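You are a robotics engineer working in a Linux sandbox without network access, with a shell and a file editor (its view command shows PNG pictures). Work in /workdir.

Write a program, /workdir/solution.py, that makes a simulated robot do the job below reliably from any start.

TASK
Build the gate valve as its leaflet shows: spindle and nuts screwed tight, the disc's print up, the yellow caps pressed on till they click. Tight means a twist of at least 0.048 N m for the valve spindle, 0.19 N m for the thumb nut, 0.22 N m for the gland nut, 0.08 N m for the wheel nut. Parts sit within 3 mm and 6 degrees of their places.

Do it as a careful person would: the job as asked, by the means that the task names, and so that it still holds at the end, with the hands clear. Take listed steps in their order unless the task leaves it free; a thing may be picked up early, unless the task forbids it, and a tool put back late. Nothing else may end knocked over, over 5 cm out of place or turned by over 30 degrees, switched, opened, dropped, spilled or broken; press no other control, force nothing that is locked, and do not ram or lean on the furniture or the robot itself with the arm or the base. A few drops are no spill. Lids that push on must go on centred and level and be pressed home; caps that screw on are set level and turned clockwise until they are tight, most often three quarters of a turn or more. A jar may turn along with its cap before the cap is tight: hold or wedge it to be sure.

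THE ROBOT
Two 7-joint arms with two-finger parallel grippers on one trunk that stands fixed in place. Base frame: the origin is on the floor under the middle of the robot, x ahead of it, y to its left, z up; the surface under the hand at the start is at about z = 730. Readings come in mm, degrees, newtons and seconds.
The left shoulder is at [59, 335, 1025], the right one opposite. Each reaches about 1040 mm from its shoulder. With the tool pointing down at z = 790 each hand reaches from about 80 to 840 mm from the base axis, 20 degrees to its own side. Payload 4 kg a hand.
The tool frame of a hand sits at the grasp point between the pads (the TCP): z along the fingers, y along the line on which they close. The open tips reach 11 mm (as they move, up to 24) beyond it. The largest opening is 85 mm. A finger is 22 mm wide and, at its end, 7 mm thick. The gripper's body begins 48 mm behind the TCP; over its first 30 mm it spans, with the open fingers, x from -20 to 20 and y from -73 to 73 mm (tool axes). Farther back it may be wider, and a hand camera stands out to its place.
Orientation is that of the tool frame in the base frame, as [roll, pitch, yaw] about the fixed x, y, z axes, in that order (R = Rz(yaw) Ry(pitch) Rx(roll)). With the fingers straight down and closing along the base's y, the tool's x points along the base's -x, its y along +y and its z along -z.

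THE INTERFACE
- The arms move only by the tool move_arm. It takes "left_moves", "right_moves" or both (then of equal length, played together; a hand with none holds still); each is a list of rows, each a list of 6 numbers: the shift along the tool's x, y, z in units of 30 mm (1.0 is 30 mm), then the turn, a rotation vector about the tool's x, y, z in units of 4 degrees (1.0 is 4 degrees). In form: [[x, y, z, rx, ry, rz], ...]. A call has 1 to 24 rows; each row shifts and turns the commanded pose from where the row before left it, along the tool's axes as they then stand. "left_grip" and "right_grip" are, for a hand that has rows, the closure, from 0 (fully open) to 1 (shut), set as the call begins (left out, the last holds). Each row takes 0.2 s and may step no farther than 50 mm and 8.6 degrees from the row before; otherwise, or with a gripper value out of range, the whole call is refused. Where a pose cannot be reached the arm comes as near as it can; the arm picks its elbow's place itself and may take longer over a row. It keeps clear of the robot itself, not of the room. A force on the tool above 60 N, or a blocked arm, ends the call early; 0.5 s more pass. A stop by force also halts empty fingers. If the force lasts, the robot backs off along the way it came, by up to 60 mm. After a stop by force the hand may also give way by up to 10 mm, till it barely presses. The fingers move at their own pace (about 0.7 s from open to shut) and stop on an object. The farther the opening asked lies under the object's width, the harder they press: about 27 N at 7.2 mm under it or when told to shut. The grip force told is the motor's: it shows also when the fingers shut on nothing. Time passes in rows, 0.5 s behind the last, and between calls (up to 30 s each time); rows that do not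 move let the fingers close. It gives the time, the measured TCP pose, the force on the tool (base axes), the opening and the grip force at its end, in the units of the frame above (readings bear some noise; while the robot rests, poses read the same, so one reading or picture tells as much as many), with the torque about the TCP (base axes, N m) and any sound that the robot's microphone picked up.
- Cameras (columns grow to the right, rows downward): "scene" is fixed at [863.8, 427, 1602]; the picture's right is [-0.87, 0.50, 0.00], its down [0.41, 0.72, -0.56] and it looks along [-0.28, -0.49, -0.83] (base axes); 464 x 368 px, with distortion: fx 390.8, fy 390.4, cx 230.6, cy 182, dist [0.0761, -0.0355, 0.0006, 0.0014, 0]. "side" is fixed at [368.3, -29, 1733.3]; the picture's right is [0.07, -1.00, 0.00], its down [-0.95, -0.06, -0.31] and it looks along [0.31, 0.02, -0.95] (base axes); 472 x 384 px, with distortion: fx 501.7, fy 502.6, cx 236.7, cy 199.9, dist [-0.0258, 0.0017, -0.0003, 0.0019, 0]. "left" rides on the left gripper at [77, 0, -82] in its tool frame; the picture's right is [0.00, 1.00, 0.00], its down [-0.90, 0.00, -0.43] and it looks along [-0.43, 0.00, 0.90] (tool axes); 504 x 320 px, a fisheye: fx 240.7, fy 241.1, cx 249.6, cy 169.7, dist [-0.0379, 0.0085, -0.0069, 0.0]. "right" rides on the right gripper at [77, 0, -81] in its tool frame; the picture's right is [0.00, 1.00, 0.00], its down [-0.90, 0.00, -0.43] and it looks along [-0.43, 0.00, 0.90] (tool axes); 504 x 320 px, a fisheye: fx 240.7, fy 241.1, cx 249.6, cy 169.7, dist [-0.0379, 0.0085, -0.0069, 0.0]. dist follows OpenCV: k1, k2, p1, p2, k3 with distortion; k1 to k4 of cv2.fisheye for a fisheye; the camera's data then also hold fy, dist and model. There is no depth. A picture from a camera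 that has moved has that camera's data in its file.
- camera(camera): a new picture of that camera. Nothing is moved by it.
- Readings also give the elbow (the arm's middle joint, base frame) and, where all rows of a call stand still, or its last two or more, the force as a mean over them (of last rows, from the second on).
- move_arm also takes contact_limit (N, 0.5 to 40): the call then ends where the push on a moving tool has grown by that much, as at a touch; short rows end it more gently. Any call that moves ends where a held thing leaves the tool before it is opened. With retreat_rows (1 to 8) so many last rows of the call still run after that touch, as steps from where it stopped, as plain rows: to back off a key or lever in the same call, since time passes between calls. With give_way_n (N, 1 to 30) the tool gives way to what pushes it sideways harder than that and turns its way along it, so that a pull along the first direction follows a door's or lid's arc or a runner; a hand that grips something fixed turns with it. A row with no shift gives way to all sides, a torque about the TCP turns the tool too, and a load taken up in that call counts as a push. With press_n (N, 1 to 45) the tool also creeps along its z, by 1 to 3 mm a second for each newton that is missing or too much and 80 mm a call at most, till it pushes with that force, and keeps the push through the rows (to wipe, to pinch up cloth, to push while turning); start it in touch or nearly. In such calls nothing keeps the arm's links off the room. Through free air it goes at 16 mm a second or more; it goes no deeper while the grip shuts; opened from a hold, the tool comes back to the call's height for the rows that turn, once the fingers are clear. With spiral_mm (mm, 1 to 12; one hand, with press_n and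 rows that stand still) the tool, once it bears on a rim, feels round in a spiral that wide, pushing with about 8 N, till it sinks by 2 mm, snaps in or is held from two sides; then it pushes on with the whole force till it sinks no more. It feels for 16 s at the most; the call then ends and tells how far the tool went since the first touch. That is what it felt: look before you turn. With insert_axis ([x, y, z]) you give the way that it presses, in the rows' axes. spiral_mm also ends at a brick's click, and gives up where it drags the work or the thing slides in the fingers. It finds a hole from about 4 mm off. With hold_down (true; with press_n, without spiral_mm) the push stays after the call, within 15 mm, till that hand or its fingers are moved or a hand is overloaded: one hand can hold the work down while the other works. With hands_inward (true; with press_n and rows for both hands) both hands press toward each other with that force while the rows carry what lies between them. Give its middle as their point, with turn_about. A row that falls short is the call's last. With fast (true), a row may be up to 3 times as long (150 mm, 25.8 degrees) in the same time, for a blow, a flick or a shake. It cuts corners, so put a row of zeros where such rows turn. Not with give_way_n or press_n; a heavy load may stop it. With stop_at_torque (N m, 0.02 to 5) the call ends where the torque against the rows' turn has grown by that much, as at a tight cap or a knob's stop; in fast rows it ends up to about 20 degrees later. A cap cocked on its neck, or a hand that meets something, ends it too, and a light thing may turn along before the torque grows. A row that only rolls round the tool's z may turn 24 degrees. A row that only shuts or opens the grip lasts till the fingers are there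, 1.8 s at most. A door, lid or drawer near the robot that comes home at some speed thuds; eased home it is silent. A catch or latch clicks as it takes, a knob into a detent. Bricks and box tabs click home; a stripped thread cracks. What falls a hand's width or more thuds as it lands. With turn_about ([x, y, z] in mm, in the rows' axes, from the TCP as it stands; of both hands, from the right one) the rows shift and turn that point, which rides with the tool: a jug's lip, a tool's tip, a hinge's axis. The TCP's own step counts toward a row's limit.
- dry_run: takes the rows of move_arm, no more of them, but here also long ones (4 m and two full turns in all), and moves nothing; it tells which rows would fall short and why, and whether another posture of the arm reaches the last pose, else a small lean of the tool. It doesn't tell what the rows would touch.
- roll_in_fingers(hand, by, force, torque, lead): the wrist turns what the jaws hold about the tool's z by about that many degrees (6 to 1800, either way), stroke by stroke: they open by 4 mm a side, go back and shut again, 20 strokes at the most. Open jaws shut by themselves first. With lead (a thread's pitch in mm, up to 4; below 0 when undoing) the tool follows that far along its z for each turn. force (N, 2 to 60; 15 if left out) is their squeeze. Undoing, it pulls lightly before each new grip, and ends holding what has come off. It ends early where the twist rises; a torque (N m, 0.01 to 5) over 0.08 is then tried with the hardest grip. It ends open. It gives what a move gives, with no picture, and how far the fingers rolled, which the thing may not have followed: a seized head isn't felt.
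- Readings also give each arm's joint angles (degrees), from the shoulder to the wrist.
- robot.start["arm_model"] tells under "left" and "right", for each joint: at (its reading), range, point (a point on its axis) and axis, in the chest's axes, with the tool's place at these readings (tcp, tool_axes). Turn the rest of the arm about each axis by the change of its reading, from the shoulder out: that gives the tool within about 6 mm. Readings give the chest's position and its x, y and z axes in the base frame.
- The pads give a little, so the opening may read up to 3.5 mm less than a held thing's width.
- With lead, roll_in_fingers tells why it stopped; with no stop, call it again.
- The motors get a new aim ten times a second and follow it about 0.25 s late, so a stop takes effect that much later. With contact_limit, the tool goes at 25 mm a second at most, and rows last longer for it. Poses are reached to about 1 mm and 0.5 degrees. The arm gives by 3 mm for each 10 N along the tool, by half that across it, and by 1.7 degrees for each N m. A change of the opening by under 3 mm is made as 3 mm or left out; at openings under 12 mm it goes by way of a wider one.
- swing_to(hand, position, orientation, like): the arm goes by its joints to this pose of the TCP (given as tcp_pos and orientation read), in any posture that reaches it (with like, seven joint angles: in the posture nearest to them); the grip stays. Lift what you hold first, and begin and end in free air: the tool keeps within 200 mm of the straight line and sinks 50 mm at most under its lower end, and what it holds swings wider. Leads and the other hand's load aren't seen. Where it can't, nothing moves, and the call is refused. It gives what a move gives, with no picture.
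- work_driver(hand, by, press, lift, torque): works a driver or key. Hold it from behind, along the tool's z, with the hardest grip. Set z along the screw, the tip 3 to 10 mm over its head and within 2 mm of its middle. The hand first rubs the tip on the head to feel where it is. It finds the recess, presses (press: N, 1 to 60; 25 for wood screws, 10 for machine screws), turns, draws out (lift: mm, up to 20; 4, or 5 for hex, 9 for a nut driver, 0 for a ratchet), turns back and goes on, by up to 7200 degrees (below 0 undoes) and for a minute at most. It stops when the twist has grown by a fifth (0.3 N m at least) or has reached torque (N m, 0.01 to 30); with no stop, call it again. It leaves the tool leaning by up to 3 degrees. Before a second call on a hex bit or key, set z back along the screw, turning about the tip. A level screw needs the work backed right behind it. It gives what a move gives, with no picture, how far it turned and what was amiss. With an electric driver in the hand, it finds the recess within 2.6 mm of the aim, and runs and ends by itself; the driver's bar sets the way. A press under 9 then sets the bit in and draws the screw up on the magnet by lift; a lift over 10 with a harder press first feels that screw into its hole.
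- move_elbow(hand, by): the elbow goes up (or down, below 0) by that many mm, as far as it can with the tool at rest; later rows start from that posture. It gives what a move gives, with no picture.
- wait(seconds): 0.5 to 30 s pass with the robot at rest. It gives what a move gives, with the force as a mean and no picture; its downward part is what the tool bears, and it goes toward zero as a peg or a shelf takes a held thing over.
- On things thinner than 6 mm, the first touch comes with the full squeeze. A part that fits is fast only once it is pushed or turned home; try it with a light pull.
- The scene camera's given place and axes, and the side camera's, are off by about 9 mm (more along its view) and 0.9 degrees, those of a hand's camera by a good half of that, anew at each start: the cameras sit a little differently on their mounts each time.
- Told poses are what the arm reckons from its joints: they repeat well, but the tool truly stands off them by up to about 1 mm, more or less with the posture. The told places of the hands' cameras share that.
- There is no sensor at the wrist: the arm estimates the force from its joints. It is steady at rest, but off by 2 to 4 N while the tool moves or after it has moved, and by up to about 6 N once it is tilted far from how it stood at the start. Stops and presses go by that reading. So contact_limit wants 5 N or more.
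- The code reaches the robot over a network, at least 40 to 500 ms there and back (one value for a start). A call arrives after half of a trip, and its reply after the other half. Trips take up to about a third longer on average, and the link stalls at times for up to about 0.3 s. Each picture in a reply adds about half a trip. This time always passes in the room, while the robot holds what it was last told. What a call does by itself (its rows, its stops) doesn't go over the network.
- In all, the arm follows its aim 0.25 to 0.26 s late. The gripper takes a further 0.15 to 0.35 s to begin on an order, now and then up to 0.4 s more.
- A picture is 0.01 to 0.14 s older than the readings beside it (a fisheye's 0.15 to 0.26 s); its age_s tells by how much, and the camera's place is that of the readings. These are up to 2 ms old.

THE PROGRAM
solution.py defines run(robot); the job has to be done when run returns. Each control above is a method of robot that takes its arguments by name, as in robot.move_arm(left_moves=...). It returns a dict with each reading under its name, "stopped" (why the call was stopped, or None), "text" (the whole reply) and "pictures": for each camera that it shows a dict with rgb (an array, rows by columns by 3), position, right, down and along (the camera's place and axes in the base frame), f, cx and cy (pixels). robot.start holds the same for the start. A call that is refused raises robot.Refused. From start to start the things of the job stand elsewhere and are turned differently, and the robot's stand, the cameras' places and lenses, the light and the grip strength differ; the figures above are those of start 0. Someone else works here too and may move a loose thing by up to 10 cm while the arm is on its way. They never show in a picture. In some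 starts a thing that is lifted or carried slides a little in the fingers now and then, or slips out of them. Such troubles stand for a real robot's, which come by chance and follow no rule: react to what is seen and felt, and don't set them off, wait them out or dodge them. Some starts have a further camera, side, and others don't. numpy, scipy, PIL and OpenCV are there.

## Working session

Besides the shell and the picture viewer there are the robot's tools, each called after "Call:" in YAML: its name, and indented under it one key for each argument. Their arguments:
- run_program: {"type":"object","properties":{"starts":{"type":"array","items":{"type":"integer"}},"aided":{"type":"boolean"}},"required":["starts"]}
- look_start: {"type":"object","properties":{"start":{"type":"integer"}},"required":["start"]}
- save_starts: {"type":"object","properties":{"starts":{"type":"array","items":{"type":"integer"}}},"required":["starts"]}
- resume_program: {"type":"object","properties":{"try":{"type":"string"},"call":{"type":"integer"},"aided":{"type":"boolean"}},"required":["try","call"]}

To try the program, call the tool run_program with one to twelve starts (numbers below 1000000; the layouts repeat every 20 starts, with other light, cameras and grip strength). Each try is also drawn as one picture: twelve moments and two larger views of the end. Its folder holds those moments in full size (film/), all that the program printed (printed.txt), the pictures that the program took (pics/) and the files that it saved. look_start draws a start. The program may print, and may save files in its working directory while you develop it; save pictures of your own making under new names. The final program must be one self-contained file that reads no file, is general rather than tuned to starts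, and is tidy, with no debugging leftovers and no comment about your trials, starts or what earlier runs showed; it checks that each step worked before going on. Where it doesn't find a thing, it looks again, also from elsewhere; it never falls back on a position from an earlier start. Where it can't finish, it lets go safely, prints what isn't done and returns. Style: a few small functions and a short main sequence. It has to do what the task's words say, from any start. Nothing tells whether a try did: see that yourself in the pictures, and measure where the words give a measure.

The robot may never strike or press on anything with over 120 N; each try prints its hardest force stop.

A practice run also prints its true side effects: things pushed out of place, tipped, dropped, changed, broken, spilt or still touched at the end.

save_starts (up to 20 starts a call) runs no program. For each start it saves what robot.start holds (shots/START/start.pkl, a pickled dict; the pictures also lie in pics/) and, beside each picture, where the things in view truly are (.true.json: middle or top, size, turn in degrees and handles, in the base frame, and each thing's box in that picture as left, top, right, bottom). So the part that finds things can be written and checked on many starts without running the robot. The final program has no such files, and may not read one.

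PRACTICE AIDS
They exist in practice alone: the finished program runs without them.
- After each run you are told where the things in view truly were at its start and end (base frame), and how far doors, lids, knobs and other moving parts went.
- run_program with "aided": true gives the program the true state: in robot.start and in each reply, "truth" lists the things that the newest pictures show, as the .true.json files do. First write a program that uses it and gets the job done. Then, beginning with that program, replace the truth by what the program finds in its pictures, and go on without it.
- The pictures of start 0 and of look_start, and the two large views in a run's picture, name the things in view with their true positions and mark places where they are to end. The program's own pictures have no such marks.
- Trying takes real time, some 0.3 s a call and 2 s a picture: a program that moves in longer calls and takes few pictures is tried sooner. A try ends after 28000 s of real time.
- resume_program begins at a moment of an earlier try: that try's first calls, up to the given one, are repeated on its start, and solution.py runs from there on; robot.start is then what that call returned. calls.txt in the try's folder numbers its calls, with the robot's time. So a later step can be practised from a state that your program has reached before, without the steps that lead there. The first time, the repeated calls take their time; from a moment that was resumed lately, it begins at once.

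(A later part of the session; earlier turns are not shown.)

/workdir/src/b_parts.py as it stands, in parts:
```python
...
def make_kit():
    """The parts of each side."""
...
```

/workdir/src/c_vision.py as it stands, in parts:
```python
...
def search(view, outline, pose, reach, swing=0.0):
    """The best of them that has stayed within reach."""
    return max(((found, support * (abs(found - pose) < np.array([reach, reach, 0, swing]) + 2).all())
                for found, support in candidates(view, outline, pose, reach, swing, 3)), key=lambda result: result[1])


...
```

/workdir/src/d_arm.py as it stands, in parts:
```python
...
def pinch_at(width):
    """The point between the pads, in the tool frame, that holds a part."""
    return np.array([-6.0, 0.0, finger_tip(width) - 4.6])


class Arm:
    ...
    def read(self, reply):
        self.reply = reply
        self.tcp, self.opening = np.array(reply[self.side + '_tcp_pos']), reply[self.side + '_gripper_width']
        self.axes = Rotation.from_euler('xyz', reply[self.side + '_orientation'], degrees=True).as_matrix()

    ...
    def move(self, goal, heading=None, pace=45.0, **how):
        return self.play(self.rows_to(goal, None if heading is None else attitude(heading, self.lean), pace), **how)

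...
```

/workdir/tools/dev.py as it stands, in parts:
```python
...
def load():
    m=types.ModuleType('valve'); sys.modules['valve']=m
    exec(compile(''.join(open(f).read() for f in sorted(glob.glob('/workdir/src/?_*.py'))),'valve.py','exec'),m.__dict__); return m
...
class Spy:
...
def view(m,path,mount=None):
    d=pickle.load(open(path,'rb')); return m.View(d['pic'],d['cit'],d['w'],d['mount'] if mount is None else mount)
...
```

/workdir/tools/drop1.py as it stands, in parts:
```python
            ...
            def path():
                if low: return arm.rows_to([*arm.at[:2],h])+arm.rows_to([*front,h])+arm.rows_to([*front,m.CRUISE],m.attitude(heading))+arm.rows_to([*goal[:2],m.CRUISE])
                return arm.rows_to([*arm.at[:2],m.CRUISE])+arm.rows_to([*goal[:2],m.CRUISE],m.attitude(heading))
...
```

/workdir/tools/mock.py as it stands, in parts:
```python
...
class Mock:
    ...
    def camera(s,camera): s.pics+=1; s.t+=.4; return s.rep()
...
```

```bash
cd /workdir; for r in 034_start21 035_start26 036_start45 037_start45 038_start60; do grep -n "Part('spindle'" runs/$r/src.py; done; for x in "036_start45 70 100" "036_start46 70 100" "037_start45 76 110"; do set -- $x; echo "== $1"; awk -v a=$2 -v b=$3 '$1>=a && $1<=b' runs/$1/log.txt | cut -c1-260 | sed 's/ q [-0-9 ]*/ /; s/ T [-0-9. ]* w/ w/' | grep -v camera; done
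```

```text
115:        Part('spindle', arc(9, 28), 10, 118, 84, (85, -5, 0), keyed=True),
116:        Part('spindle', arc(9, 28), 10, 118, 84, (85, -5, 0), keyed=True),
116:        Part('spindle', arc(9, 28), 10, 118, 84, (85, -5, 0), keyed=True),
116:        Part('spindle', arc(9, 28), 10, 118, 84, (85, -5, 0), keyed=True),
122:        Part('spindle', arc(9, 28), 10, 118, 84, (85, -5, 0), keyed=True),
== 036_start45
71 t136.1 move_arm left 9 {} p 755.5 234.7 1003.5 o -179.8 -37.9 -55.6 F 2.0 1.1 2.1 w 45.1 g 0.0 
72 t138.8 swing_to left 0 {} p 754.7 234.8 1004.1 o 179.8 -37.9 -55.1 F 1.1 0.0 0.8 w 45.1 g 0.1 
73 t141.0 move_arm left 3 {'left_grip': 0.73} p 754.6 235.4 946.0 o 179.8 -37.9 -55.2 F -0.1 0.5 2.7 w 23.3 g 0.0 
74 t143.6 move_arm left 9 {'contact_limit': 15} p 754.8 235.9 901.5 o 179.8 -37.9 -55.2 F 2.3 0.0 2.3 w 23.3 g 0.1 
76 t145.0 move_arm left 1 {} p 754.3 236.9 901.5 o 179.8 -37.9 -55.2 F 1.9 0.5 2.2 w 23.3 g 0.1 
77 t148.2 move_arm left 12 {'contact_limit': 12} p 754.7 236.1 855.8 o 179.7 -37.9 -55.2 F 2.7 1.0 2.7 w 23.3 g 0.1 
78 t149.6 move_arm left 3 {'contact_limit': 9} p 755.1 236.3 851.1 o 179.8 -37.9 -55.2 F 1.9 1.1 2.8 w 23.3 g 0.0 
79 t151.2 move_arm left 1 {'left_grip': 1.0} p 755.1 236.2 851.1 o 179.8 -37.9 -55.2 F 1.8 1.2 2.8 w 10.1 g 30.9 
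80 t153.8 move_arm left 9 {} p 755.2 235.3 887.4 o 179.8 -37.9 -55.2 F 1.4 1.7 1.6 w 10.1 g 30.9 
81 t157.6 move_arm left 11 {} p 730.9 -16.2 1088.2 o -179.7 -38.0 -25.1 F 2.8 0.9 -0.4 w 10.1 g 31.4 
82 t160.4 swing_to left 0 {} p 731.2 -16.1 1088.1 o -179.8 -37.7 -25.3 F 2.2 2.6 0.5 w 10.1 g 31.0 
83 t162.9 move_arm left 5 {} p 730.9 -16.9 935.7 o 180.0 -37.9 -25.2 F 2.1 1.0 0.4 w 10.1 g 31.0 
84 t163.9 move_arm left 1 {} p 731.0 -17.1 929.7 o -180.0 -38.0 -24.6 F 1.5 1.5 1.4 w 10.1 g 30.4 
85 t164.9 move_arm left 1 {} p 730.9 -15.2 931.0 o -180.0 -37.9 -25.1 F 2.0 -0.8 1.4 w 10.1 g 30.8 
86 t167.2 move_arm left 8 {'contact_limit': 9} p 730.9 -16.1 922.5 o -180.0 -37.9 -25.1 F 0.4 1.0 -0.9 w 10.1 g 30.6 
87 t169.1 move_arm left 5 {'contact_limit': 9} p 731.2 -16.4 918.6 o -179.9 -38.1 -25.2 F 1.7 2.6 5.5 w 10.1 g 30.1 
88 t171.3 move_arm left 7 {} p 737.2 -11.2 918.1 o 179.9 -38.0 -80.2 F 2.6 2.3 1.0 w 10.1 g 30.9 
89 t172.7 move_arm left 1 {'left_grip': 0.74} p 737.2 -12.3 919.4 o 180.0 -37.9 -80.2 F 1.5 1.5 1.8 w 22.1 g 0.0 
90 t176.3 move_arm left 13 {} p 733.0 -22.7 919.8 o 180.0 -38.2 24.6 F 3.5 1.5 1.9 w 22.1 g 0.0 
91 t177.2 move_arm left 1 {} p 733.1 -22.3 917.3 o -180.0 -38.2 25.1 F 0.8 1.7 1.4 w 22.1 g 0.0 
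92 t178.3 move_arm left 1 {} p 733.6 -23.3 917.9 o 179.8 -37.8 24.7 F 2.1 1.4 0.8 w 22.1 g 0.1 
93 t182.9 move_arm left 17 {'left_grip': 1.0} p 739.1 -11.6 916.0 o 179.9 -38.1 -80.1 F 2.6 1.3 0.7 w 9.6 g 31.2 
94 t187.7 move_arm left 17 {'left_grip': 0.78} p 733.2 -22.7 917.3 o 179.9 -38.1 25.2 F 3.0 0.9 0.5 w 18.7 g 0.2 
95 t192.7 move_arm left 17 {'left_grip': 1.0} p 738.6 -11.4 916.2 o 179.8 -38.1 -80.0 F 1.8 -0.6 1.4 w 10.1 g 31.0 
96 t197.4 move_arm left 17 {'left_grip': 0.78} p 732.3 -22.6 917.3 o 179.9 -37.8 24.8 F 1.6 -0.2 -0.6 w 18.7 g 0.1 
97 t202.2 move_arm left 17 {'left_grip': 1.0} p 738.5 -11.5 916.0 o -180.0 -37.9 -80.1 F 0.5 0.3 0.6 w 10.1 g 31.2 
98 t206.9 move_arm left 17 {'left_grip': 0.78} p 732.1 -22.4 916.7 o -179.9 -38.1 24.8 F 2.4 0.6 1.8 w 18.7 g 0.1 
99 t211.5 move_arm left 17 {'left_grip': 1.0} p 738.3 -11.2 915.7 o -180.0 -37.9 -80.2 F 2.4 0.8 0.8 w 10.1 g 30.3 
100 t216.2 move_arm left 17 {'left_grip': 0.78} p 732.3 -22.9 917.0 o 179.9 -38.2 24.7 F 1.9 0.9 0.8 w 18.7 g 0.0 
== 036_start46
71 t120.3 move_arm left 9 {} p 754.0 243.0 1003.5 o -179.8 -38.2 -33.8 F -1.5 -1.1 2.1 w 45.2 g 0.1 
72 t122.8 swing_to left 0 {} p 753.7 243.7 1004.3 o 179.9 -37.9 -33.6 F -0.3 -0.6 0.7 w 45.2 g 0.0 
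73 t124.0 move_arm left 3 {'left_grip': 0.73} p 753.0 244.3 946.6 o 179.8 -37.9 -33.6 F -0.2 -2.5 0.5 w 23.2 g 0.0 
74 t126.6 move_arm left 10 {'contact_limit': 15} p 753.3 243.9 900.8 o 179.8 -37.9 -33.6 F 1.0 -0.7 1.8 w 23.2 g 0.1 
76 t127.5 move_arm left 1 {} p 753.2 243.9 900.8 o 179.9 -37.9 -33.6 F 1.1 -0.6 1.8 w 23.2 g 0.0 
77 t130.4 move_arm left 12 {'contact_limit': 12} p 753.3 244.3 855.8 o 179.8 -37.9 -33.6 F -1.7 -0.2 0.7 w 23.2 g 0.1 
78 t131.6 move_arm left 3 {'contact_limit': 9} p 753.0 244.0 850.6 o 179.8 -37.9 -33.6 F -0.8 0.1 0.7 w 23.2 g 0.1 
79 t132.8 move_arm left 1 {'left_grip': 1.0} p 753.1 244.1 850.9 o 179.9 -37.9 -33.6 F -0.7 0.2 1.0 w 10.0 g 26.1 
80 t135.2 move_arm left 9 {} p 752.4 243.3 886.0 o 179.8 -37.9 -33.6 F -1.6 -0.8 -1.1 w 10.0 g 26.0 
81 t138.0 move_arm left 11 {} p 730.8 -17.9 1086.5 o -179.6 -37.9 -25.4 F 2.2 0.3 1.3 w 10.0 g 25.5 
82 t139.8 swing_to left 0 {} p 730.8 -18.3 1087.7 o -179.9 -37.8 -24.9 F -0.3 -0.9 0.9 w 10.0 g 26.0 
83 t141.4 move_arm left 5 {} p 731.3 -18.1 934.6 o -180.0 -37.9 -24.9 F -2.1 0.1 -0.6 w 10.0 g 25.8 
84 t142.2 move_arm left 1 {} p 730.7 -17.9 930.3 o -180.0 -37.9 -24.9 F -0.9 0.0 1.2 w 10.0 g 25.9 
85 t143.0 move_arm left 1 {} p 730.7 -18.3 930.2 o -180.0 -37.9 -24.9 F -0.9 0.1 0.9 w 10.0 g 26.0 
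86 t145.2 move_arm left 8 {'contact_limit': 9} p 730.7 -18.4 921.5 o -179.9 -37.8 -25.0 F -0.3 1.0 1.1 w 10.0 g 25.7 
87 t146.7 move_arm left 5 {'contact_limit': 9} p 730.9 -18.2 917.2 o -179.7 -38.0 -25.1 F -1.2 1.7 2.4 w 10.0 g 25.7 
88 t148.7 move_arm left 7 {} p 736.6 -13.1 916.9 o -179.7 -38.1 -80.4 F 1.5 1.0 -3.1 w 10.0 g 25.5 
89 t149.9 move_arm left 1 {'left_grip': 0.74} p 736.8 -13.4 917.0 o -179.8 -38.0 -80.2 F 1.5 -0.5 -1.9 w 22.0 g 0.0 
90 t153.3 move_arm left 13 {} p 732.3 -24.2 917.4 o 179.8 -38.1 25.0 F 0.1 -0.5 0.8 w 22.0 g 0.1 
91 t154.0 move_arm left 1 {} p 732.3 -24.1 917.3 o 179.9 -38.1 24.9 F 0.1 -0.4 0.5 w 22.0 g 0.0 
92 t154.8 move_arm left 1 {} p 733.8 -23.8 917.3 o 179.9 -38.1 24.9 F 0.1 -0.9 -0.2 w 22.0 g 0.1 
93 t159.3 move_arm left 17 {'left_grip': 1.0} p 738.7 -12.6 916.7 o 180.0 -38.1 -80.3 F 1.9 -1.3 -2.1 w 9.6 g 25.9 
94 t163.8 move_arm left 17 {'left_grip': 0.78} p 732.9 -23.5 917.6 o 179.8 -38.3 25.3 F -2.8 1.2 1.3 w 19.2 g 0.0 
95 t168.3 move_arm left 17 {'left_grip': 1.0} p 739.1 -12.4 916.6 o -180.0 -38.0 -80.2 F 1.1 1.1 -1.5 w 10.0 g 25.8 
96 t172.8 move_arm left 17 {'left_grip': 0.78} p 732.7 -23.8 916.7 o 179.8 -38.1 25.3 F -1.2 -1.5 -1.0 w 18.8 g 0.1 
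97 t177.3 move_arm left 17 {'left_grip': 1.0} p 739.1 -12.0 916.1 o 179.6 -38.0 -79.5 F 0.4 2.0 -0.7 w 10.0 g 25.3 
98 t181.7 move_arm left 17 {'left_grip': 0.78} p 732.7 -23.8 917.2 o -179.9 -38.2 25.1 F -0.9 -0.3 -1.1 w 18.8 g 0.0 
99 t186.3 move_arm left 17 {'left_grip': 1.0} p 738.6 -12.0 916.2 o 179.9 -37.9 -79.9 F 0.7 -0.4 -1.0 w 10.0 g 25.8 
100 t190.7 move_arm left 17 {'left_grip': 0.78} p 733.1 -22.5 916.3 o 179.9 -37.8 25.2 F -0.1 -1.3 -0.4 w 19.2 g 0.0 
== 037_start45
76 t145.0 move_arm left 1 {} p 754.9 236.5 901.6 o 179.8 -38.0 -55.4 F 2.7 0.0 1.9 w 23.3 g 0.0 
77 t148.2 move_arm left 12 {'contact_limit': 12} p 755.0 236.3 856.2 o -179.8 -38.0 -55.2 F 2.6 1.2 2.5 w 23.3 g 0.1 
78 t149.6 move_arm left 3 {'contact_limit': 9} p 755.2 236.4 851.9 o -179.9 -38.0 -55.2 F 2.0 0.9 2.8 w 23.3 g 0.1 
79 t151.2 move_arm left 1 {'left_grip': 1.0} p 755.2 236.3 851.9 o -179.8 -38.0 -55.2 F 2.0 1.0 2.8 w 10.1 g 30.4 
80 t154.0 move_arm left 10 {} p 756.0 236.4 888.8 o -179.8 -37.9 -55.3 F 3.1 1.3 0.8 w 7.2 g 30.5 
81 t157.8 move_arm left 11 {} p 731.6 -15.1 1089.0 o -179.7 -38.0 -25.1 F 1.1 2.3 0.9 w 7.2 g 31.1 
82 t160.7 swing_to left 0 {} p 730.7 -15.7 1088.6 o 180.0 -37.8 -25.0 F 3.2 1.2 1.0 w 6.7 g 30.8 
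83 t162.5 move_arm left 5 {} p 731.2 -15.4 933.7 o 180.0 -37.7 -25.0 F 3.4 0.0 -0.7 w 6.7 g 31.1 
84 t164.2 move_arm left 1 {} p 731.1 -16.1 933.1 o -179.8 -38.1 -25.1 F 1.3 2.0 4.6 w 6.7 g 30.7 
85 t165.2 move_arm left 1 {'contact_limit': 9} p 731.0 -16.2 933.1 o -179.8 -38.1 -25.1 F 1.2 1.8 4.7 w 6.7 g 30.7 
86 t166.2 move_arm left 1 {} p 729.7 -17.4 933.0 o -179.7 -37.9 -27.2 F 2.3 2.1 -0.6 w 7.2 g 31.3 
87 t167.2 move_arm left 1 {} p 732.4 -15.5 937.7 o 179.4 -38.1 -26.6 F 1.5 1.3 -2.3 w 6.7 g 30.9 
88 t169.4 move_arm left 7 {'contact_limit': 9} p 732.7 -16.2 933.2 o 179.4 -38.3 -26.6 F 0.8 2.5 4.2 w 7.2 g 30.7 
89 t170.4 move_arm left 1 {} p 731.4 -16.0 936.2 o 179.7 -37.8 -22.5 F 3.5 1.7 -2.3 w 6.7 g 30.9 
90 t171.5 move_arm left 1 {} p 732.1 -16.2 936.5 o 179.5 -38.2 -22.8 F 2.6 1.2 -1.8 w 6.7 g 31.5 
91 t173.7 move_arm left 7 {'contact_limit': 9} p 732.0 -17.1 933.3 o 179.6 -38.4 -22.9 F 1.2 2.0 4.2 w 6.7 g 30.4 
92 t174.6 move_arm left 1 {} p 730.9 -16.4 934.7 o 179.8 -38.2 -28.7 F 1.1 2.0 -1.7 w 6.7 g 30.4 
93 t176.4 move_arm left 1 {} p 732.3 -16.0 939.8 o 179.8 -38.2 -29.1 F 1.4 2.3 -3.0 w 6.7 g 30.8 
94 t178.6 move_arm left 7 {'contact_limit': 9} p 733.0 -15.6 933.4 o 179.8 -38.3 -29.1 F 2.0 1.6 -0.2 w 6.7 g 30.2 
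95 t179.7 move_arm left 1 {} p 732.2 -15.8 938.9 o 180.0 -38.1 -21.0 F 0.7 1.2 -1.7 w 6.7 g 31.0 
96 t180.7 move_arm left 1 {} p 730.9 -17.4 935.8 o -179.8 -38.3 -21.0 F 1.4 2.0 -0.9 w 7.2 g 30.9 
97 t182.9 move_arm left 7 {'contact_limit': 9} p 731.3 -17.9 933.3 o -179.8 -38.4 -21.1 F 2.2 1.7 4.1 w 7.2 g 30.7 
98 t184.6 move_arm left 1 {} p 733.2 -17.2 938.9 o -179.9 -38.4 -25.0 F 2.4 2.7 -0.2 w 6.7 g 30.8 
99 t185.6 move_arm left 1 {} p 731.5 -16.5 933.5 o 179.8 -37.7 -24.9 F 4.8 1.7 -0.3 w 6.7 g 30.8 
100 t187.8 move_arm left 7 {'contact_limit': 9} p 732.4 -16.9 933.5 o 179.9 -38.1 -24.9 F 2.5 1.1 5.3 w 6.7 g 30.7 
101 t188.8 move_arm left 1 {} p 731.1 -15.2 933.4 o 179.8 -37.7 -24.9 F 3.5 1.9 -0.3 w 6.7 g 30.8 
102 t189.8 move_arm left 1 {} p 731.2 -15.1 933.8 o 179.9 -37.6 -24.9 F 3.4 1.9 -2.2 w 6.7 g 30.6 
103 t192.0 move_arm left 7 {'contact_limit': 9} p 732.3 -16.3 933.3 o 179.9 -38.1 -24.9 F 2.1 1.4 5.2 w 6.7 g 30.5 
104 t193.8 move_arm left 1 {} p 730.7 -16.0 935.6 o 179.9 -37.8 -24.9 F 1.7 0.1 -1.4 w 6.7 g 31.0 
105 t195.5 move_arm left 1 {} p 729.4 -14.9 933.4 o 180.0 -37.9 -24.9 F 2.7 0.6 -1.9 w 6.7 g 30.7 
106 t197.7 move_arm left 7 {'contact_limit': 9} p 730.4 -15.5 933.2 o 180.0 -38.3 -24.9 F 2.3 0.4 6.0 w 6.7 g 30.6 
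107 t199.4 move_arm left 1 {} p 729.4 -16.2 935.4 o 179.9 -37.8 -24.9 F 2.9 1.7 -1.0 w 6.7 g 30.7 
108 t201.2 move_arm left 1 {} p 729.5 -16.1 933.3 o -179.9 -38.3 -25.1 F 1.6 2.2 -1.9 w 6.7 g 30.9 
109 t203.4 move_arm left 7 {'contact_limit': 9} p 730.3 -16.2 933.3 o -179.8 -38.7 -25.1 F 1.6 2.8 4.6 w 6.7 g 31.0 
110 t205.1 move_arm left 1 {} p 730.1 -17.7 935.3 o -179.8 -38.1 -25.1 F 1.5 1.8 -2.8 w 7.2 g 31.2 
```

```bash
cd /workdir; for r in 034_start21 035_start26 036_start45 037_start45 038_start60 039_start0; do echo $r $(ls runs/$r | grep -c "^t0"); done; sed -n 76,84p runs/037_start45/calls.txt | cut -c1-400; sed -n 78,82p runs/036_start45/calls.txt | cut -c1-400; grep -n "spindle" runs/037_start45/trace.txt | head; cat tools/ex.py | head -30
```

```text
034_start21 44
035_start26 41
036_start45 16
037_start45 78
038_start60 78
039_start0 52
76 145.0 s move_arm
77 148.2 s move_arm
78 149.6 s move_arm
79 151.2 s move_arm
80 154.0 s move_arm
81 157.8 s move_arm
82 160.7 s swing_to
83 162.5 s move_arm
84 164.2 s move_arm
78 149.6 s move_arm
79 151.2 s move_arm
80 153.8 s move_arm
81 157.6 s move_arm
82 160.4 s swing_to
15:#66 t128 ==== 1 spindle
18:#80 t154 fetch spindle w7.2 h-55 point[-58.34   0.    86.27] later-25
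36:#133 t241 PRINT the spindle does not go on; trying again
40:#155 t289 fetch spindle w10.1 h-55 point[-58.28  -0.    86.21] later-25
"""exploration helpers"""
import dev; m=dev.load(); globals().update({k:v for k,v in m.__dict__.items() if not k.startswith('__')})
from dev import st
import pickle
def P(A,name): return [p for p in A.parts if p.name==name][0]
def V(A,y,z,x=0): return A.valve[:3]+rz(A.valve[3])@[x,y,z-730]
def take(A,p,turn,extra=14,see=True,high=950):
    A.point=pinch_at(p.width); hd=turn
    if abs(A.opening-p.width-extra)>3: A.grip(p.width+extra)
    A.travel(p.pose[:3]+UP*(p.height+16),hd); A.play(STILL); v=A.look()
    if see: q,s=search(v,p.outline,p.pose,6,8 if p.swing else 0); print(p.name,'seen',(q-p.pose),round(s,2),'#',v.n); p.pose=q
    A.move(p.pose[:3]+UP*(p.grip+6),pace=10); A.move(p.pose[:3]+UP*p.grip,pace=3,contact_limit=8); a=A.at; A.grip(0)
    print('  grip err',a-p.pose[:3]-UP*p.grip,'w',A.opening,'F',A.force)
    A.point=(p.pose[:3]+UP*p.grip-A.tcp)@A.axes; A.twist=A.heading-p.pose[3]
    return A.move(A.at+UP*14,pace=4)
def held(A,p,fix=True):
    v=A.look(); at=v.tcp+v.tool_axes@A.point; pose=np.r_[at-UP*p.grip,A.heading-A.twist]
    q,s=search(v,p.outline,pose,4,5 if p.swing else 0); new=(q[:3]+UP*p.grip-v.tcp)@v.tool_axes
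    print('  held',p.name,'shift',new-A.point,'y',new[1].round(2),'yaw',(q-pose)[3].round(2),round(s,2),'#',v.n)
    if fix: A.point=new; A.twist-=(q-pose)[3]
    return v
def down(A,xy,z,pace=1,lim=6,tag='down'):
    r=A.move([*xy[:2],z],pace=pace,contact_limit=lim); print(f'  {tag} #{A.robot.n} err',A.at[:2]-xy[:2],'z',A.at[2].round(1),'F',A.force,*dev.odd(A.reply)); return r
def spiral(A,mm=3,n=8,rows=4):
    t=A.robot.t; a=A.at; A.play(STILL*rows,press_n=n,spiral_mm=mm,insert_axis=(-UP@A.aim[1]).tolist()); print(f'  spiral #{A.robot.n} dt{A.robot.t-t:.0f} moved',A.at-a,'z',A.at[2].round(1),'F',A.force,*dev.odd(A.reply))
def stroke(A,c,h0,h1,lean,wopen,dz=0,w=0,**kw):
    t=A.robot.t; A.play(STILL*5+A.rows_to(c-UP*dz,attitude(h1,lean)),w,**kw); T,F,w1,o,h=A.torque,A.force,A.opening,dev.odd(A.reply),A.heading; e=A.at-c; q=A.reply[A.side+'_joint angles']
    A.grip(wopen); dT=T-A.torque; dF=F-A.force
    A.move(c-UP*dz,attitude(h0,lean))
    print(f'  #{A.robot.n} h{h:.0f} w{w1} dTz {dT[2]:.2f} ax {-dT@attitude(h,lean)[:,2]:.3f} abs {-T@attitude(h,lean)[:,2]:.3f} dF {np.linalg.norm(dF):.0f}',*[x[:90] for x in o])
```

```bash
cd /workdir; cat > solution.py <<'E'
import sys; sys.path.insert(0,'/workdir/tools')
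import dev,numpy as np
def run(robot):
    m=dev.load(); robot=dev.Spy(robot,79)
    arm=m.Arm.__new__(m.Arm); arm.robot=robot; arm.side='left'; arm.read(robot.start); arm.aim=arm.tcp,arm.axes; arm.point=m.pinch_at(10); arm.lean=38; arm.load=None
    for k in range(12):
        arm.move(arm.at+3.2*m.UP,pace=3.6); print(k,arm.at,arm.reply['left_force'],arm.reply['left_torque'],arm.opening,robot.t)
    r=robot.camera(camera='left'); print([t for t in r['truth'] if 'spindle' in t['name']])
E
```

```text
(no output)
```

Call:
resume_program:
  try: "037_start45"
  call: 79
  aided: true

```text
start 45: the program ran to its end; ended at 164 s after 13 calls; force stops 0; side effects: gv stem is still touched; picture: runs/040_start45/film.png
truly, at the start (base frame, mm): gate wedge middle [789.0, 281.0, 785.0], turned -120.0 degrees; thrust washer middle [733.0, 183.0, 757.0], turned -120.0 degrees; bonnet gasket middle [624.0, 314.0, 758.0], turned -120.0 degrees; valve bonnet middle [595.0, 26.0, 762.0], turned -90.0 degrees; bonnet washer middle [789.0, -318.0, 757.0], turned -128.0 degrees; bonnet washer middle [746.0, -284.0, 757.0], turned -128.0 degrees; packing ring middle [723.0, 319.0, 757.0], turned -120.0 degrees; packing ring middle [696.0, 272.0, 757.0], turned -120.0 degrees; packing ring middle [668.0, 225.0, 757.0], turned -120.0 degrees; packing gland middle [702.0, -250.0, 754.0], turned -128.0 degrees; spare handwheel middle [592.0, -112.0, 734.0], turned -62.0 degrees; wheel disc middle [669.0, -293.0, 757.0], turned -128.0 degrees; valve spindle middle [760.0, 229.0, 807.0], turned -120.0 degrees; thumb nut middle [756.0, -361.0, 755.0], turned -128.0 degrees; stud cap middle [722.0, -403.0, 755.0], turned -128.0 degrees; thumb nut middle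 [712.0, -327.0, 755.0], turned -128.0 degrees
truly, at the end (base frame, mm): gate wedge middle [740.0, -21.0, 787.0], turned -90.0 degrees; thrust washer middle [733.0, 183.0, 757.0], turned -120.0 degrees; bonnet gasket middle [624.0, 314.0, 758.0], turned -120.0 degrees; valve bonnet middle [595.0, 26.0, 762.0], turned -90.0 degrees; bonnet washer middle [789.0, -318.0, 757.0], turned -128.0 degrees; bonnet washer middle [746.0, -284.0, 757.0], turned -128.0 degrees; packing ring middle [723.0, 319.0, 757.0], turned -120.0 degrees; packing ring middle [696.0, 272.0, 757.0], turned -120.0 degrees; packing ring middle [668.0, 225.0, 757.0], turned -120.0 degrees; packing gland middle [702.0, -250.0, 754.0], turned -128.0 degrees; spare handwheel middle [592.0, -112.0, 734.0], turned -62.0 degrees; wheel disc middle [669.0, -293.0, 757.0], turned -128.0 degrees; valve spindle middle [756.0, 232.0, 834.0], turned -111.0 degrees; thumb nut middle [756.0, -361.0, 755.0], turned -128.0 degrees; stud cap middle [722.0, -403.0, 755.0], turned -128.0 degrees; thumb nut middle [712.0, -327.0, 755.0], turned -128.0 degrees
0 [759.63 230.09 835.71] [1.6, 0.6, 0.2] [0.0, 0.22, -0.03] 10.1 152.4
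1 [759.43 229.89 838.81] [2.2, 1.3, -0.9] [-0.1, 0.22, -0.13] 10.1 153.4
2 [759.32 230.08 842.01] [0.3, 0.0, 1.4] [0.12, 0.11, 0.09] 10.3 154.5
3 [758.7  230.17 844.71] [1.8, 1.6, 1.0] [0.01, 0.37, -0.09] 9.6 155.5
4 [758.62 230.54 847.43] [1.9, 0.9, 1.0] [0.02, 0.37, -0.17] 9.6 156.7
5 [757.94 231.36 850.33] [1.7, 1.8, 0.8] [-0.2, 0.23, -0.16] 9.6 157.8
6 [757.64 231.76 853.33] [1.7, 1.8, 0.7] [-0.24, 0.25, -0.24] 9.6 158.8
7 [757.33 231.89 856.41] [1.2, 1.5, 0.0] [-0.09, 0.24, -0.19] 9.6 159.8
8 [756.57 232.28 859.53] [2.2, -0.1, -0.7] [0.02, 0.13, -0.09] 9.6 160.8
9 [755.9  232.87 862.51] [3.2, 1.0, 0.5] [0.0, 0.52, -0.25] 9.6 161.8
10 [755.43 233.29 865.61] [2.0, 0.8, -0.5] [-0.07, 0.28, -0.13] 9.6 162.9
11 [754.63 233.79 868.01] [1.8, 1.8, 2.4] [0.06, 0.4, -0.11] 9.6 163.9
[{'name': 'valve spindle', 'centre': [756.0, 232.0, 833.0], 'size': [18.0, 18.0, 118.0], 'yaw': -111.0, 'tilt': 2, 'foot_top_z': [774.0, 893.0]}]
```

```bash
cd /workdir; cat > /tmp/p1.py <<'E'
import sys; sys.path.insert(0,'/workdir/tools')
import dev,glob,re,pickle,numpy as np
m=dev.load(); P={p.name:p for ps in m.make_kit().values() for p in ps}
for r in sorted(glob.glob('runs/038_*')):
    name=None
    for l in open(r+'/trace.txt'):
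        w=l.split()
        if w[2]=='fetch':
            name=l.split('fetch ')[1].split(' w')[0]; first=True; point=np.array(re.search(r'point\[(.*?)\]',l)[1].split(),float)
        elif w[2]=='fit' and first and name=='bonnet':
            first=False; n=int(w[3][1:]); v=dev.view(m,f'{r}/v{n:04d}.pkl'); part=P[name]
            hd=np.degrees(np.arctan2(v.tool_axes[0,1],-v.tool_axes[1,1]))
            low=part.outline[part.outline[:,2]<15]; e=np.r_[v.tcp+v.tool_axes@point,hd+27]
            p,s=m.search(v,low,e,9,12); p,s=m.fit([v],low,p,'xyzw',(5,3,2,1.5))
            q,s2=m.search(v,m.NECK,p,6)
            d=(q-p)[:3]@m.rz(hd); T=[t for t in pickle.load(open(f'{r}/t{n:04d}.pkl','rb')) if 'valve bonnet' in t['name']]
            print(r[-2:],n,'flange',((p-e)[:3]@m.rz(hd)).round(1),round((p-e)[3],1),round(s,2),'neck',((q-e)[:3]@m.rz(hd)).round(1),round(s2,2),'pitch',np.degrees(d[:2]/55.5).round(1),[t['tilt'] for t in T])
E
python3 /tmp/p1.py; grep -n "inhand" runs/039_*/trace.txt | head -30; sed -n '/==== 4 bonnet/,/==== 5/p' runs/038_start60/trace.txt | cut -c1-170 | head -70
```

```text
54 234 flange [ 0.8 -0.8  0.1] -0.6 0.86 neck [-0.  -1.6  0.1] 0.76 pitch [-0.8 -0.8] [1]
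55 234 flange [1.  0.1 0.2] -0.7 0.95 neck [-0.  -1.2  0.2] 0.75 pitch [-1.  -1.4] [1]
57 234 flange [ 0.6 -0.9  0.9] -0.4 0.95 neck [ 0.3 -1.7  0.9] 0.73 pitch [-0.3 -0.8] [0]
58 234 flange [ 0.2  0.3 -0.1] -0.4 0.9 neck [-0.2 -0.8 -0.1] 0.66 pitch [-0.4 -1.2] [0]
60 263 flange [ 3.7 -0.6 -1.3] -1.7 0.95 neck [-0.5 -0.4 -1.3] 0.75 pitch [-4.3  0.2] [4]
60 373 flange [ 3.8 -0.5 -1.7] -2.4 0.98 neck [-0.2 -0.5 -1.7] 0.72 pitch [-4.2  0.1] [4]
60 495 flange [ 3.6 -0.8 -1.6] -1.9 0.98 neck [-0.8 -0.7 -1.6] 0.71 pitch [-4.6  0.2] [4]
61 234 flange [ 2.8 -0.   0. ] -1.9 0.9 neck [-0.1  0.1  0. ] 0.71 pitch [-3.   0.1] [3]
62 334 flange [0.7 0.1 0.1] -0.1 0.9 neck [ 0.2 -0.   0.1] 0.73 pitch [-0.5 -0.1] [0]
63 243 flange [0.7 0.3 1.3] -0.8 0.88 neck [-0.1 -0.3  1.3] 0.76 pitch [-0.8 -0.6] [1]
64 239 flange [ 0.9 -1.  -0.1] -0.3 0.93 neck [ 0.9 -0.4 -0.1] 0.82 pitch [-0.   0.6] [0]
64 352 flange [ 0.1 -0.5  0.1] -0.4 0.95 neck [-0.4 -0.3  0.1] 0.73 pitch [-0.5  0.3] [0]
65 234 flange [ 0.8 -0.2  1.3] -0.5 1.0 neck [-0.2 -0.3  1.3] 0.78 pitch [-1. -0.] [1]
runs/039_start0/trace.txt:54:#395 t655 inhand 392 [-41.39   0.    64.49]
runs/039_start0/trace.txt:62:#444 t739 inhand 441 [-57.06   0.    86.11]
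runs/039_start0/trace.txt:66:#473 t787 inhand 470 [-46.68  -0.    71.13]
runs/039_start1/trace.txt:54:#392 t635 inhand 389 [-41.67  -0.    65.77]
runs/039_start1/trace.txt:62:#444 t720 inhand 441 [-57.86   0.    86.41]
runs/039_start1/trace.txt:66:#473 t769 inhand 470 [-46.37   0.    71.22]
runs/039_start10/trace.txt:54:#395 t650 inhand 392 [-42.94   0.    65.82]
runs/039_start10/trace.txt:62:#450 t741 inhand 447 [-57.25  -0.    85.71]
runs/039_start10/trace.txt:66:#478 t784 inhand 475 [-46.81  -0.    72.33]
runs/039_start14/trace.txt:54:#394 t726 inhand 391 [-42.91  -0.    65.08]
runs/039_start14/trace.txt:62:#449 t825 inhand 446 [-58.08   0.    85.21]
runs/039_start14/trace.txt:66:#478 t884 inhand 475 [-46.47   0.    71.92]
runs/039_start3/trace.txt:54:#395 t561 inhand 392 [-42.56   0.    64.7 ]
runs/039_start3/trace.txt:62:#450 t641 inhand 447 [-58.55   0.    85.85]
runs/039_start3/trace.txt:66:#478 t678 inhand 475 [-47.39  -0.    71.98]
runs/039_start5/trace.txt:53:#385 t551 inhand 382 [-41.74  -0.    65.37]
runs/039_start5/trace.txt:61:#440 t629 inhand 437 [-57.62  -0.    86.08]
runs/039_start5/trace.txt:65:#469 t674 inhand 466 [-46.66  -0.    72.15]
runs/039_start7/trace.txt:84:#583 t948 inhand 580 [-58.33  -0.    86.88]
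runs/039_start7/trace.txt:90:#621 t1005 inhand 618 [-47.65  -0.    72.38]
runs/039_start8/trace.txt:54:#388 t557 inhand 385 [-41.27   0.    65.82]
runs/039_start8/trace.txt:62:#442 t636 inhand 439 [-57.56   0.    85.98]
runs/039_start8/trace.txt:66:#471 t674 inhand 468 [-46.61   0.    72.49]
#228 t562 ==== 4 bonnet
#241 t592 search take_aim v241 d[ 0.85 -3.26  0.    0.  ] s0.39
#245 t597 search take_aim v245 d[-2.19 -1.65  0.    0.  ] s0.43
#247 t599 bright_spot v247 d[-1.6  2.4] c80
#251 t605 find bonnet [619.26  32.89 730.    13.9 ]
#256 t615 search approach v256 d[-0.37  0.01  0.    0.32] s0.87
#261 t624 fetch bonnet w25.5 h-13 point[-42.59   0.    65.32] later-27
#263 t627 fit v263 d[ 1.6  -1.64  0.    0.  ] s0.69
#263 t627 search see_in_hand v263 d[ 2.95 -1.68  0.   -1.54] s0.98
#263 t627 fit v263 d[ 0.07 -0.51 -1.38 -0.14] s0.95
#269 t637 lower descend z919.1 (+0.1) xy[-0.01  0.16] F[ 2.4  0.8 -6. ]
#270 t640 lower descend z900.9 (+0.4) xy[0.47 0.32] F[ 2.6 -0.5 -3.4]
#272 t644 lower descend z892.8 (+0.3) xy[-0.26 -0.31] F[ 2.6 -0.9 -4.3]
#273 t648 lower descend z851.0 (+2.0) xy[ 0.68 -0.69] F[ 2.1 -0.8 -1.8]
#276 t652 lower ease_in z851.0 (+4.5) xy[ 0.79 -0.42] F[ 0.9 -0.3  4.3]
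#279 t659 lower ease_in z850.8 (+4.3) xy[1.   0.11] F[0.9 1.3 6.7]
#282 t664 lower ease_in z850.7 (+4.2) xy[ 1.22 -0.01] F[ 3.8 -0.2  0.5]
#285 t669 lower ease_in z848.5 (+1.9) xy[ 1.02 -0.28] F[ 1.1  0.6 -3.1]
#288 t674 lower ease_in z848.5 (+1.9) xy[ 1.06 -0.38] F[ 1.1  0.1 -1.7]
#291 t678 lower ease_in z848.4 (+1.8) xy[0.41 0.39] F[ 1.4 -0.4 -2.7]
#294 t684 lower ease_in z848.6 (+2.1) xy[ 1.32 -0.38] F[ 2.8  0.1 -2.9]
#297 t688 lower ease_in z848.8 (+2.3) xy[0.37 0.13] F[ 0.9  0.8 -2.7]
#300 t693 lower ease_in z848.5 (+2.0) xy[ 0.81 -0.07] F[ 4.3  0.  -0.2]
#303 t698 lower ease_in z848.8 (+2.2) xy[ 1.1  -0.16] F[ 3.1  1.  -2.6]
#306 t703 lower ease_in z848.8 (+2.2) xy[ 0.7 -0.2] F[ 1.7 -0.8 -2.5]
#309 t708 lower ease_in z848.7 (+2.1) xy[0.34 0.55] F[ 0.9 -1.6 -0.8]
#312 t713 lower ease_in z848.8 (+2.2) xy[0.96 0.06] F[ 3.1  0.2 -1.5]
#315 t718 lower ease_in z848.7 (+2.2) xy[ 1.34 -0.12] F[ 1.9 -0.1 -0.8]
#318 t722 lower ease_in z848.7 (+2.1) xy[1.18 0.23] F[ 3.9  0.  -1. ]
#321 t727 lower ease_in z848.8 (+2.3) xy[0.59 0.46] F[ 1.9  0.5 -1.5]
#324 t732 lower ease_in z848.9 (+2.3) xy[ 0.96 -0.49] F[ 2.   0.4 -0.6]
#327 t737 lower ease_in z848.9 (+2.3) xy[1.04 0.33] F[ 2.1  0.3 -2.6]
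#330 t742 lower ease_in z848.9 (+2.3) xy[0.84 0.13] F[ 2.6  0.8 -2.9]
#333 t747 lower ease_in z848.9 (+2.4) xy[ 0.54 -0.13] F[ 3.8  2.  -1.1]
#336 t752 lower ease_in z849.9 (+3.3) xy[ 0.74 -0.94] F[ 2.   1.7 -3.1]
#339 t757 lower ease_in z849.2 (+2.7) xy[0.99 0.44] F[ 2.7  0.1 -1.5]
#339 t757 PRINT the bonnet does not go on; trying again
#344 t772 lower put_back z731.8 (+2.8) xy[-0.3  -0.17] F[ 1.2  0.8 -1.8]
#359 t806 search take_aim v359 d[-0.98  0.64  0.    0.  ] s0.85
#361 t809 bright_spot v361 d[-0.6 -1. ] c63
#366 t818 search approach v366 d[ -2.84   0.32   0.   -10.47] s0.86
#371 t827 fetch bonnet w25.5 h-23 point[-42.19   0.    65.55] later-27
#373 t830 fit v373 d[ 0.99 -1.48  0.    0.  ] s0.67
#373 t830 search see_in_hand v373 d[ 3.04 -1.55  0.   -2.18] s0.93
#373 t830 fit v373 d[ 0.14 -0.68 -1.79 -0.27] s1.00
#379 t842 lower descend z918.4 (-0.6) xy[ 0.3  -0.38] F[ 3.8 -0.3 -4.3]
#380 t845 lower descend z900.5 (+0.0) xy[0.52 0.07] F[ 2.6  0.2 -3.9]
#382 t848 lower descend z892.8 (+0.3) xy[-0.33 -0.93] F[ 4.   0.6 -3.2]
#383 t852 lower descend z849.0 (+0.0) xy[-0.68  0.33] F[ 1.2  0.3 -3.4]
#386 t859 lower descend z848.8 (+7.8) xy[ 1.37 -0.41] F[1.  1.5 1.7] STOP
#390 t867 lower ease_in z848.6 (+4.3) xy[ 0.32 -0.64] F[ 2.7 -1.3  6.6]
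#394 t876 lower ease_in z848.9 (+4.6) xy[ 0.37 -0.4 ] F[2.4 2.1 7. ]
#397 t880 lower ease_in z848.7 (+4.4) xy[ 2.94 -1.18] F[ 5.1 -2.4  0.8]
#400 t887 lower ease_in z848.8 (+4.5) xy[0.6  0.32] F[2.2 1.7 5.1]
#403 t892 lower ease_in z849.0 (+4.7) xy[2.05 0.  ] F[2.5 0.1 0.7]
#406 t896 lower ease_in z848.9 (+4.6) xy[ 1.53 -0.61] F[2.6 1.1 1.3]
#410 t905 lower ease_in z848.8 (+4.5) xy[ 0.5  -0.05] F[ 3.5 -0.8  5.7]
#414 t914 lower ease_in z848.7 (+4.4) xy[-0.22  0.77] F[0.8 1.5 5.3]
#417 t918 lower ease_in z848.7 (+4.4) xy[ 0.8  -0.14] F[2.  2.  0.7]
#421 t927 lower ease_in z849.3 (+5.0) xy[0.45 0.23] F[1.3 1.2 4.3]
#424 t932 lower ease_in z849.0 (+4.7) xy[ 1.79 -1.2 ] F[2.9 0.5 0.5]
#428 t940 lower ease_in z849.1 (+4.8) xy[0.15 0.3 ] F[2.6 0.5 7.1]
#431 t946 lower ease_in z849.1 (+4.8) xy[ 0.46 -0.88] F[ 3.2 -0.5  5.3]
#434 t951 lower ease_in z849.0 (+4.7) xy[ 1.57 -2.6 ] F[ 1.7 -1.2  1.8]
#438 t959 lower ease_in z849.0 (+4.7) xy[-0.17  0.71] F[0.8 2.  5.4]
#441 t964 lower ease_in z849.2 (+4.9) xy[ 1.78 -0.88] F[3.2 0.7 0.6]
#445 t972 lower ease_in z849.2 (+4.9) xy[ 0.19 -0.34] F[2.1 0.9 6.4]
#448 t977 lower ease_in z849.5 (+5.2) xy[ 2.43 -0.2 ] F[0.6 0.6 3.2]
#451 t983 lower ease_in z849.2 (+4.9) xy[ 1.08 -0.72] F[1.3 0.7 4.1]
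#454 t988 lower ease_in z849.1 (+4.8) xy[ 0.15 -1.99] F[2.6 0.  0.2]
```

```bash
cd /workdir; cat > tools/probes.py <<'E'
import sys,glob,collections
for r in sorted(glob.glob('/workdir/runs/'+sys.argv[1]+'*')):
    c=collections.OrderedDict(); name=None
    for l in open(r+'/trace.txt'):
        w=l.split()
        if w[2]=='====': name=' '.join(w[4:])
        if 'ease_in' in l: c[name]=c.get(name,0)+1
        if w[2]=='PRINT': c[name+':'+' '.join(w[3:])[-34:]]=1
    print(r[-11:],' | '.join(f'{k} {v}' for k,v in c.items()))
E
python3 tools/probes.py 037; python3 tools/probes.py 038; sed -n '/==== 2 gasket/,/==== 4/p' runs/038_start64/trace.txt | cut -c1-170 | head -40;  sed -n '/==== 2 gasket/,/==== 4/p' runs/038_start62/trace.txt | cut -c1-170 | head -40; sed -n '/==== 2 gasket/,/==== 4/p' runs/038_start60/trace.txt | cut -c1-170 | head -40
```

```text
037_start44 thrust washer 24 | thrust washer:asher does not go on; trying again 1 | thrust washer:ed the thrust washer; trying again 1 | thrust washer: not get down to the thrust washer 1 | thrust washer:d nut, handwheel, disc, wheel nut. 1
037_start45 spindle 16 | spindle:indle does not go on; trying again 1 | handwheel 25 | disc 9
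037_start46 spindle:d out of the fingers; trying again 1 | packing ring 2:d out of the fingers; trying again 1 | packing ring 2:ring 2 was not found; trying again 1 | packing ring 2:o the packing ring 2; trying again 1 | packing ring 2:not get down to the packing ring 2 1 | packing ring 2:packing ring 2 could not be put on 1 | handwheel 17
037_start47 thumb nut 2:n to the thumb nut 2; trying again 1 | packing ring 2 6 | packing ring 3 3
037_start48 thrust washer 1 | bonnet 16 | bonnet:onnet does not go on; trying again 1 | packing ring 2:king ring 2 sticks out of the neck 1
037_start49 thrust washer 2 | packing ring 3 11 | packing ring 3:king ring 3 sticks out of the neck 1
037_start50 gasket 16 | gasket:asket does not go on; trying again 1 | washer 1 3 | packing ring 1 43 | packing ring 1:ing 1 does not go on; trying again 1 | packing ring 1:d out of the fingers; trying again 1 | packing ring 1: ring 1 was not seen from close by 1 | packing ring 1:packing ring 1 could not be put on 1 | disc 4
037_start51 thrust washer 3
038_start54 packing ring 1 2
038_start55 thumb nut 2:n to the thumb nut 2; trying again 1
038_start56 spindle:d out of the fingers; trying again 1 | spindle:t seen from close by; trying again 1 | spindle:spindle was not seen from close by 1 | spindle:d nut, handwheel, disc, wheel nut. 1
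038_start57 thumb nut 1 4 | thumb nut 2: not as it should be; trying again 1
038_start58 
038_start59 spindle:s missed the spindle; trying again 1 | spindle:t seen from close by; trying again 1 | spindle:the fingers missed the spindle 1 | spindle:d nut, handwheel, disc, wheel nut. 1
038_start60 spindle: slid in the fingers; trying again 1 | bonnet 44 | bonnet:onnet does not go on; trying again 1 | handwheel 3 | wheel nut 3
038_start61 
038_start62 spindle:t seen from close by; trying again 1 | gasket 2 | gland nut:d out of the fingers; trying again 1 | gland nut:nut the fingers lost the gland nut 1
038_start63 
038_start64 gasket 1 | bonnet 27 | bonnet:onnet does not go on; trying again 1 | thumb nut 2 3 | gland nut:nut the fingers lost the gland nut 1
038_start65 gland nut:nut the fingers lost the gland nut 1 | disc 1
#142 t351 ==== 2 gasket
#146 t360 search take_aim v146 d[-0.13  0.26  0.    0.  ] s0.79
#151 t374 search approach v151 d[-0.23  0.38  0.   -0.06] s1.00
#156 t382 fetch gasket w58.1 h-98 point[-7.53  0.   16.32] later-90
#158 t386 fit v158 d[ 0.19 -0.7   0.    0.  ] s0.16
#158 t386 search see_in_hand v158 d[-0.87  3.56  0.    8.02] s0.87
#158 t386 fit v158 d[-0.1  -0.15 -0.34  0.19] s0.84
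#165 t396 lower descend z845.5 (+4.5) xy[-0.1  -0.33] F[-2.9  2.   7.6]
#168 t400 lower ease_in z841.0 (-0.0) xy[-0.49 -0.04] F[-1.5  3.   5.4]
#169 t401 lower descend z841.1 (+0.1) xy[-0.39 -0.17] F[-1.8  3.5  4.7]
#170 t403 lower descend z836.2 (+0.2) xy[-0.49  0.23] F[-0.5 -0.1  5.2]
#173 t405 search check_seat v173 d[ 5.13 -0.15  0.   -5.38] s0.44
#173 t405 ==== 3 thrust washer
#186 t431 search take_aim v186 d[ 1.11 -0.31  0.    0.  ] s0.52
#186 t431 bright_spot v186 d[-0.4  0.2] c85
#191 t439 search approach v191 d[-0.44  0.04  0.    0.  ] s0.98
#196 t448 fetch thrust washer w21.3 h-20 point[-6.59 -0.   21.14] later-27
#198 t450 fit v198 d[ 0.01 -1.2   0.    0.  ] s0.86
#204 t458 lower descend z918.9 (-0.1) xy[ 0.51 -0.39] F[ 0.  -0.1 -0.4]
#205 t463 lower descend z857.8 (-0.2) xy[-0.26 -0.41] F[-1.9  0.4 -0.4]
#208 t465 search check_seat v208 d[1.26 0.   0.   0.  ] s0.94
#208 t465 ==== 4 bonnet
#231 t442 ==== 2 gasket
#235 t451 search take_aim v235 d[-1.32  2.05  0.    0.  ] s0.79
#240 t465 search approach v240 d[-0.37  0.41  0.    0.03] s1.00
#245 t472 fetch gasket w57.9 h-95 point[-7.1   0.   15.75] later-90
#247 t475 fit v247 d[-0.48 -0.86  0.    0.  ] s0.84
#247 t475 search see_in_hand v247 d[-0.19 -0.78  0.   -0.57] s0.85
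#247 t475 fit v247 d[-0.12 -0.09 -0.07  0.2 ] s0.81
#253 t485 lower descend z846.4 (+5.4) xy[ 0.36 -1.  ] F[ 0.9 -1.5  7.1]
#256 t488 lower ease_in z846.7 (+4.8) xy[ 0.51 -1.02] F[ 1.  -0.3  8.1]
#259 t492 lower ease_in z842.9 (+1.0) xy[ 0.39 -2.17] F[ 2.7 -3.9  4.3]
#260 t492 lower descend z841.2 (+0.2) xy[ 0.42 -2.47] F[ 2.7 -3.4  4.1]
#261 t494 lower descend z836.7 (+0.7) xy[ 0.19 -2.37] F[ 2.5 -4.4  5. ]
#264 t496 search check_seat v264 d[3.65 4.29 0.   3.68] s0.38
#264 t496 ==== 3 thrust washer
#277 t518 search take_aim v277 d[-0.53  3.26  0.    0.  ] s0.44
#277 t518 bright_spot v277 d[ 1.6 -3. ] c68
#282 t526 search approach v282 d[-0.55 -0.23  0.    0.  ] s1.00
#287 t533 fetch thrust washer w21.1 h-20 point[-7.2  -0.   21.28] later-27
#289 t536 fit v289 d[-0.46 -0.61  0.    0.  ] s0.86
#295 t544 lower descend z918.8 (-0.2) xy[0.23 0.2 ] F[-2.8 -1.5  1.8]
#296 t549 lower descend z858.1 (+0.1) xy[-0.51  0.1 ] F[-2.3 -3.4  0.1]
#299 t552 search check_seat v299 d[0.91 0.94 0.   0.  ] s0.81
#299 t552 ==== 4 bonnet
#167 t440 ==== 2 gasket
#171 t450 search take_aim v171 d[-0.17  0.94  0.    0.  ] s0.86
#176 t465 search approach v176 d[ 0.37  0.76  0.   -0.01] s1.00
#181 t475 fetch gasket w58.1 h-96 point[-6.93  0.   16.93] later-90
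#183 t478 fit v183 d[-1.43  2.02  0.    0.  ] s0.46
#183 t478 search see_in_hand v183 d[-1.41  1.91  0.   -3.2 ] s0.76
#183 t478 fit v183 d[-0.02 -0.07  0.44 -0.12] s0.81
#189 t489 lower descend z840.8 (-0.2) xy[-0.09 -0.22] F[ 1.3 -1.6  0.2]
#190 t490 lower descend z835.6 (-0.4) xy[-0.39 -0.02] F[ 2.7 -2.8  0.9]
#193 t494 search check_seat v193 d[ 3.69  0.16  0.   -4.56] s0.47
#193 t494 ==== 3 thrust washer
#206 t522 search take_aim v206 d[-0.43 -1.74  0.    0.  ] s0.53
#206 t522 bright_spot v206 d[-3.4  2. ] c77
#211 t532 search approach v211 d[-0.46 -0.19  0.    0.  ] s1.00
#216 t542 fetch thrust washer w21.3 h-20 point[-6.51 -0.   21.31] later-27
#218 t544 fit v218 d[-0.35 -0.71  0.    0.  ] s0.83
#224 t554 lower descend z919.1 (+0.1) xy[-1.    0.06] F[1.6 1.8 1.3]
#225 t559 lower descend z857.4 (-0.6) xy[-0.63  0.7 ] F[3.2 1.1 0.8]
#228 t562 search check_seat v228 d[-1.66  0.62  0.    0.  ] s0.79
#228 t562 ==== 4 bonnet
```

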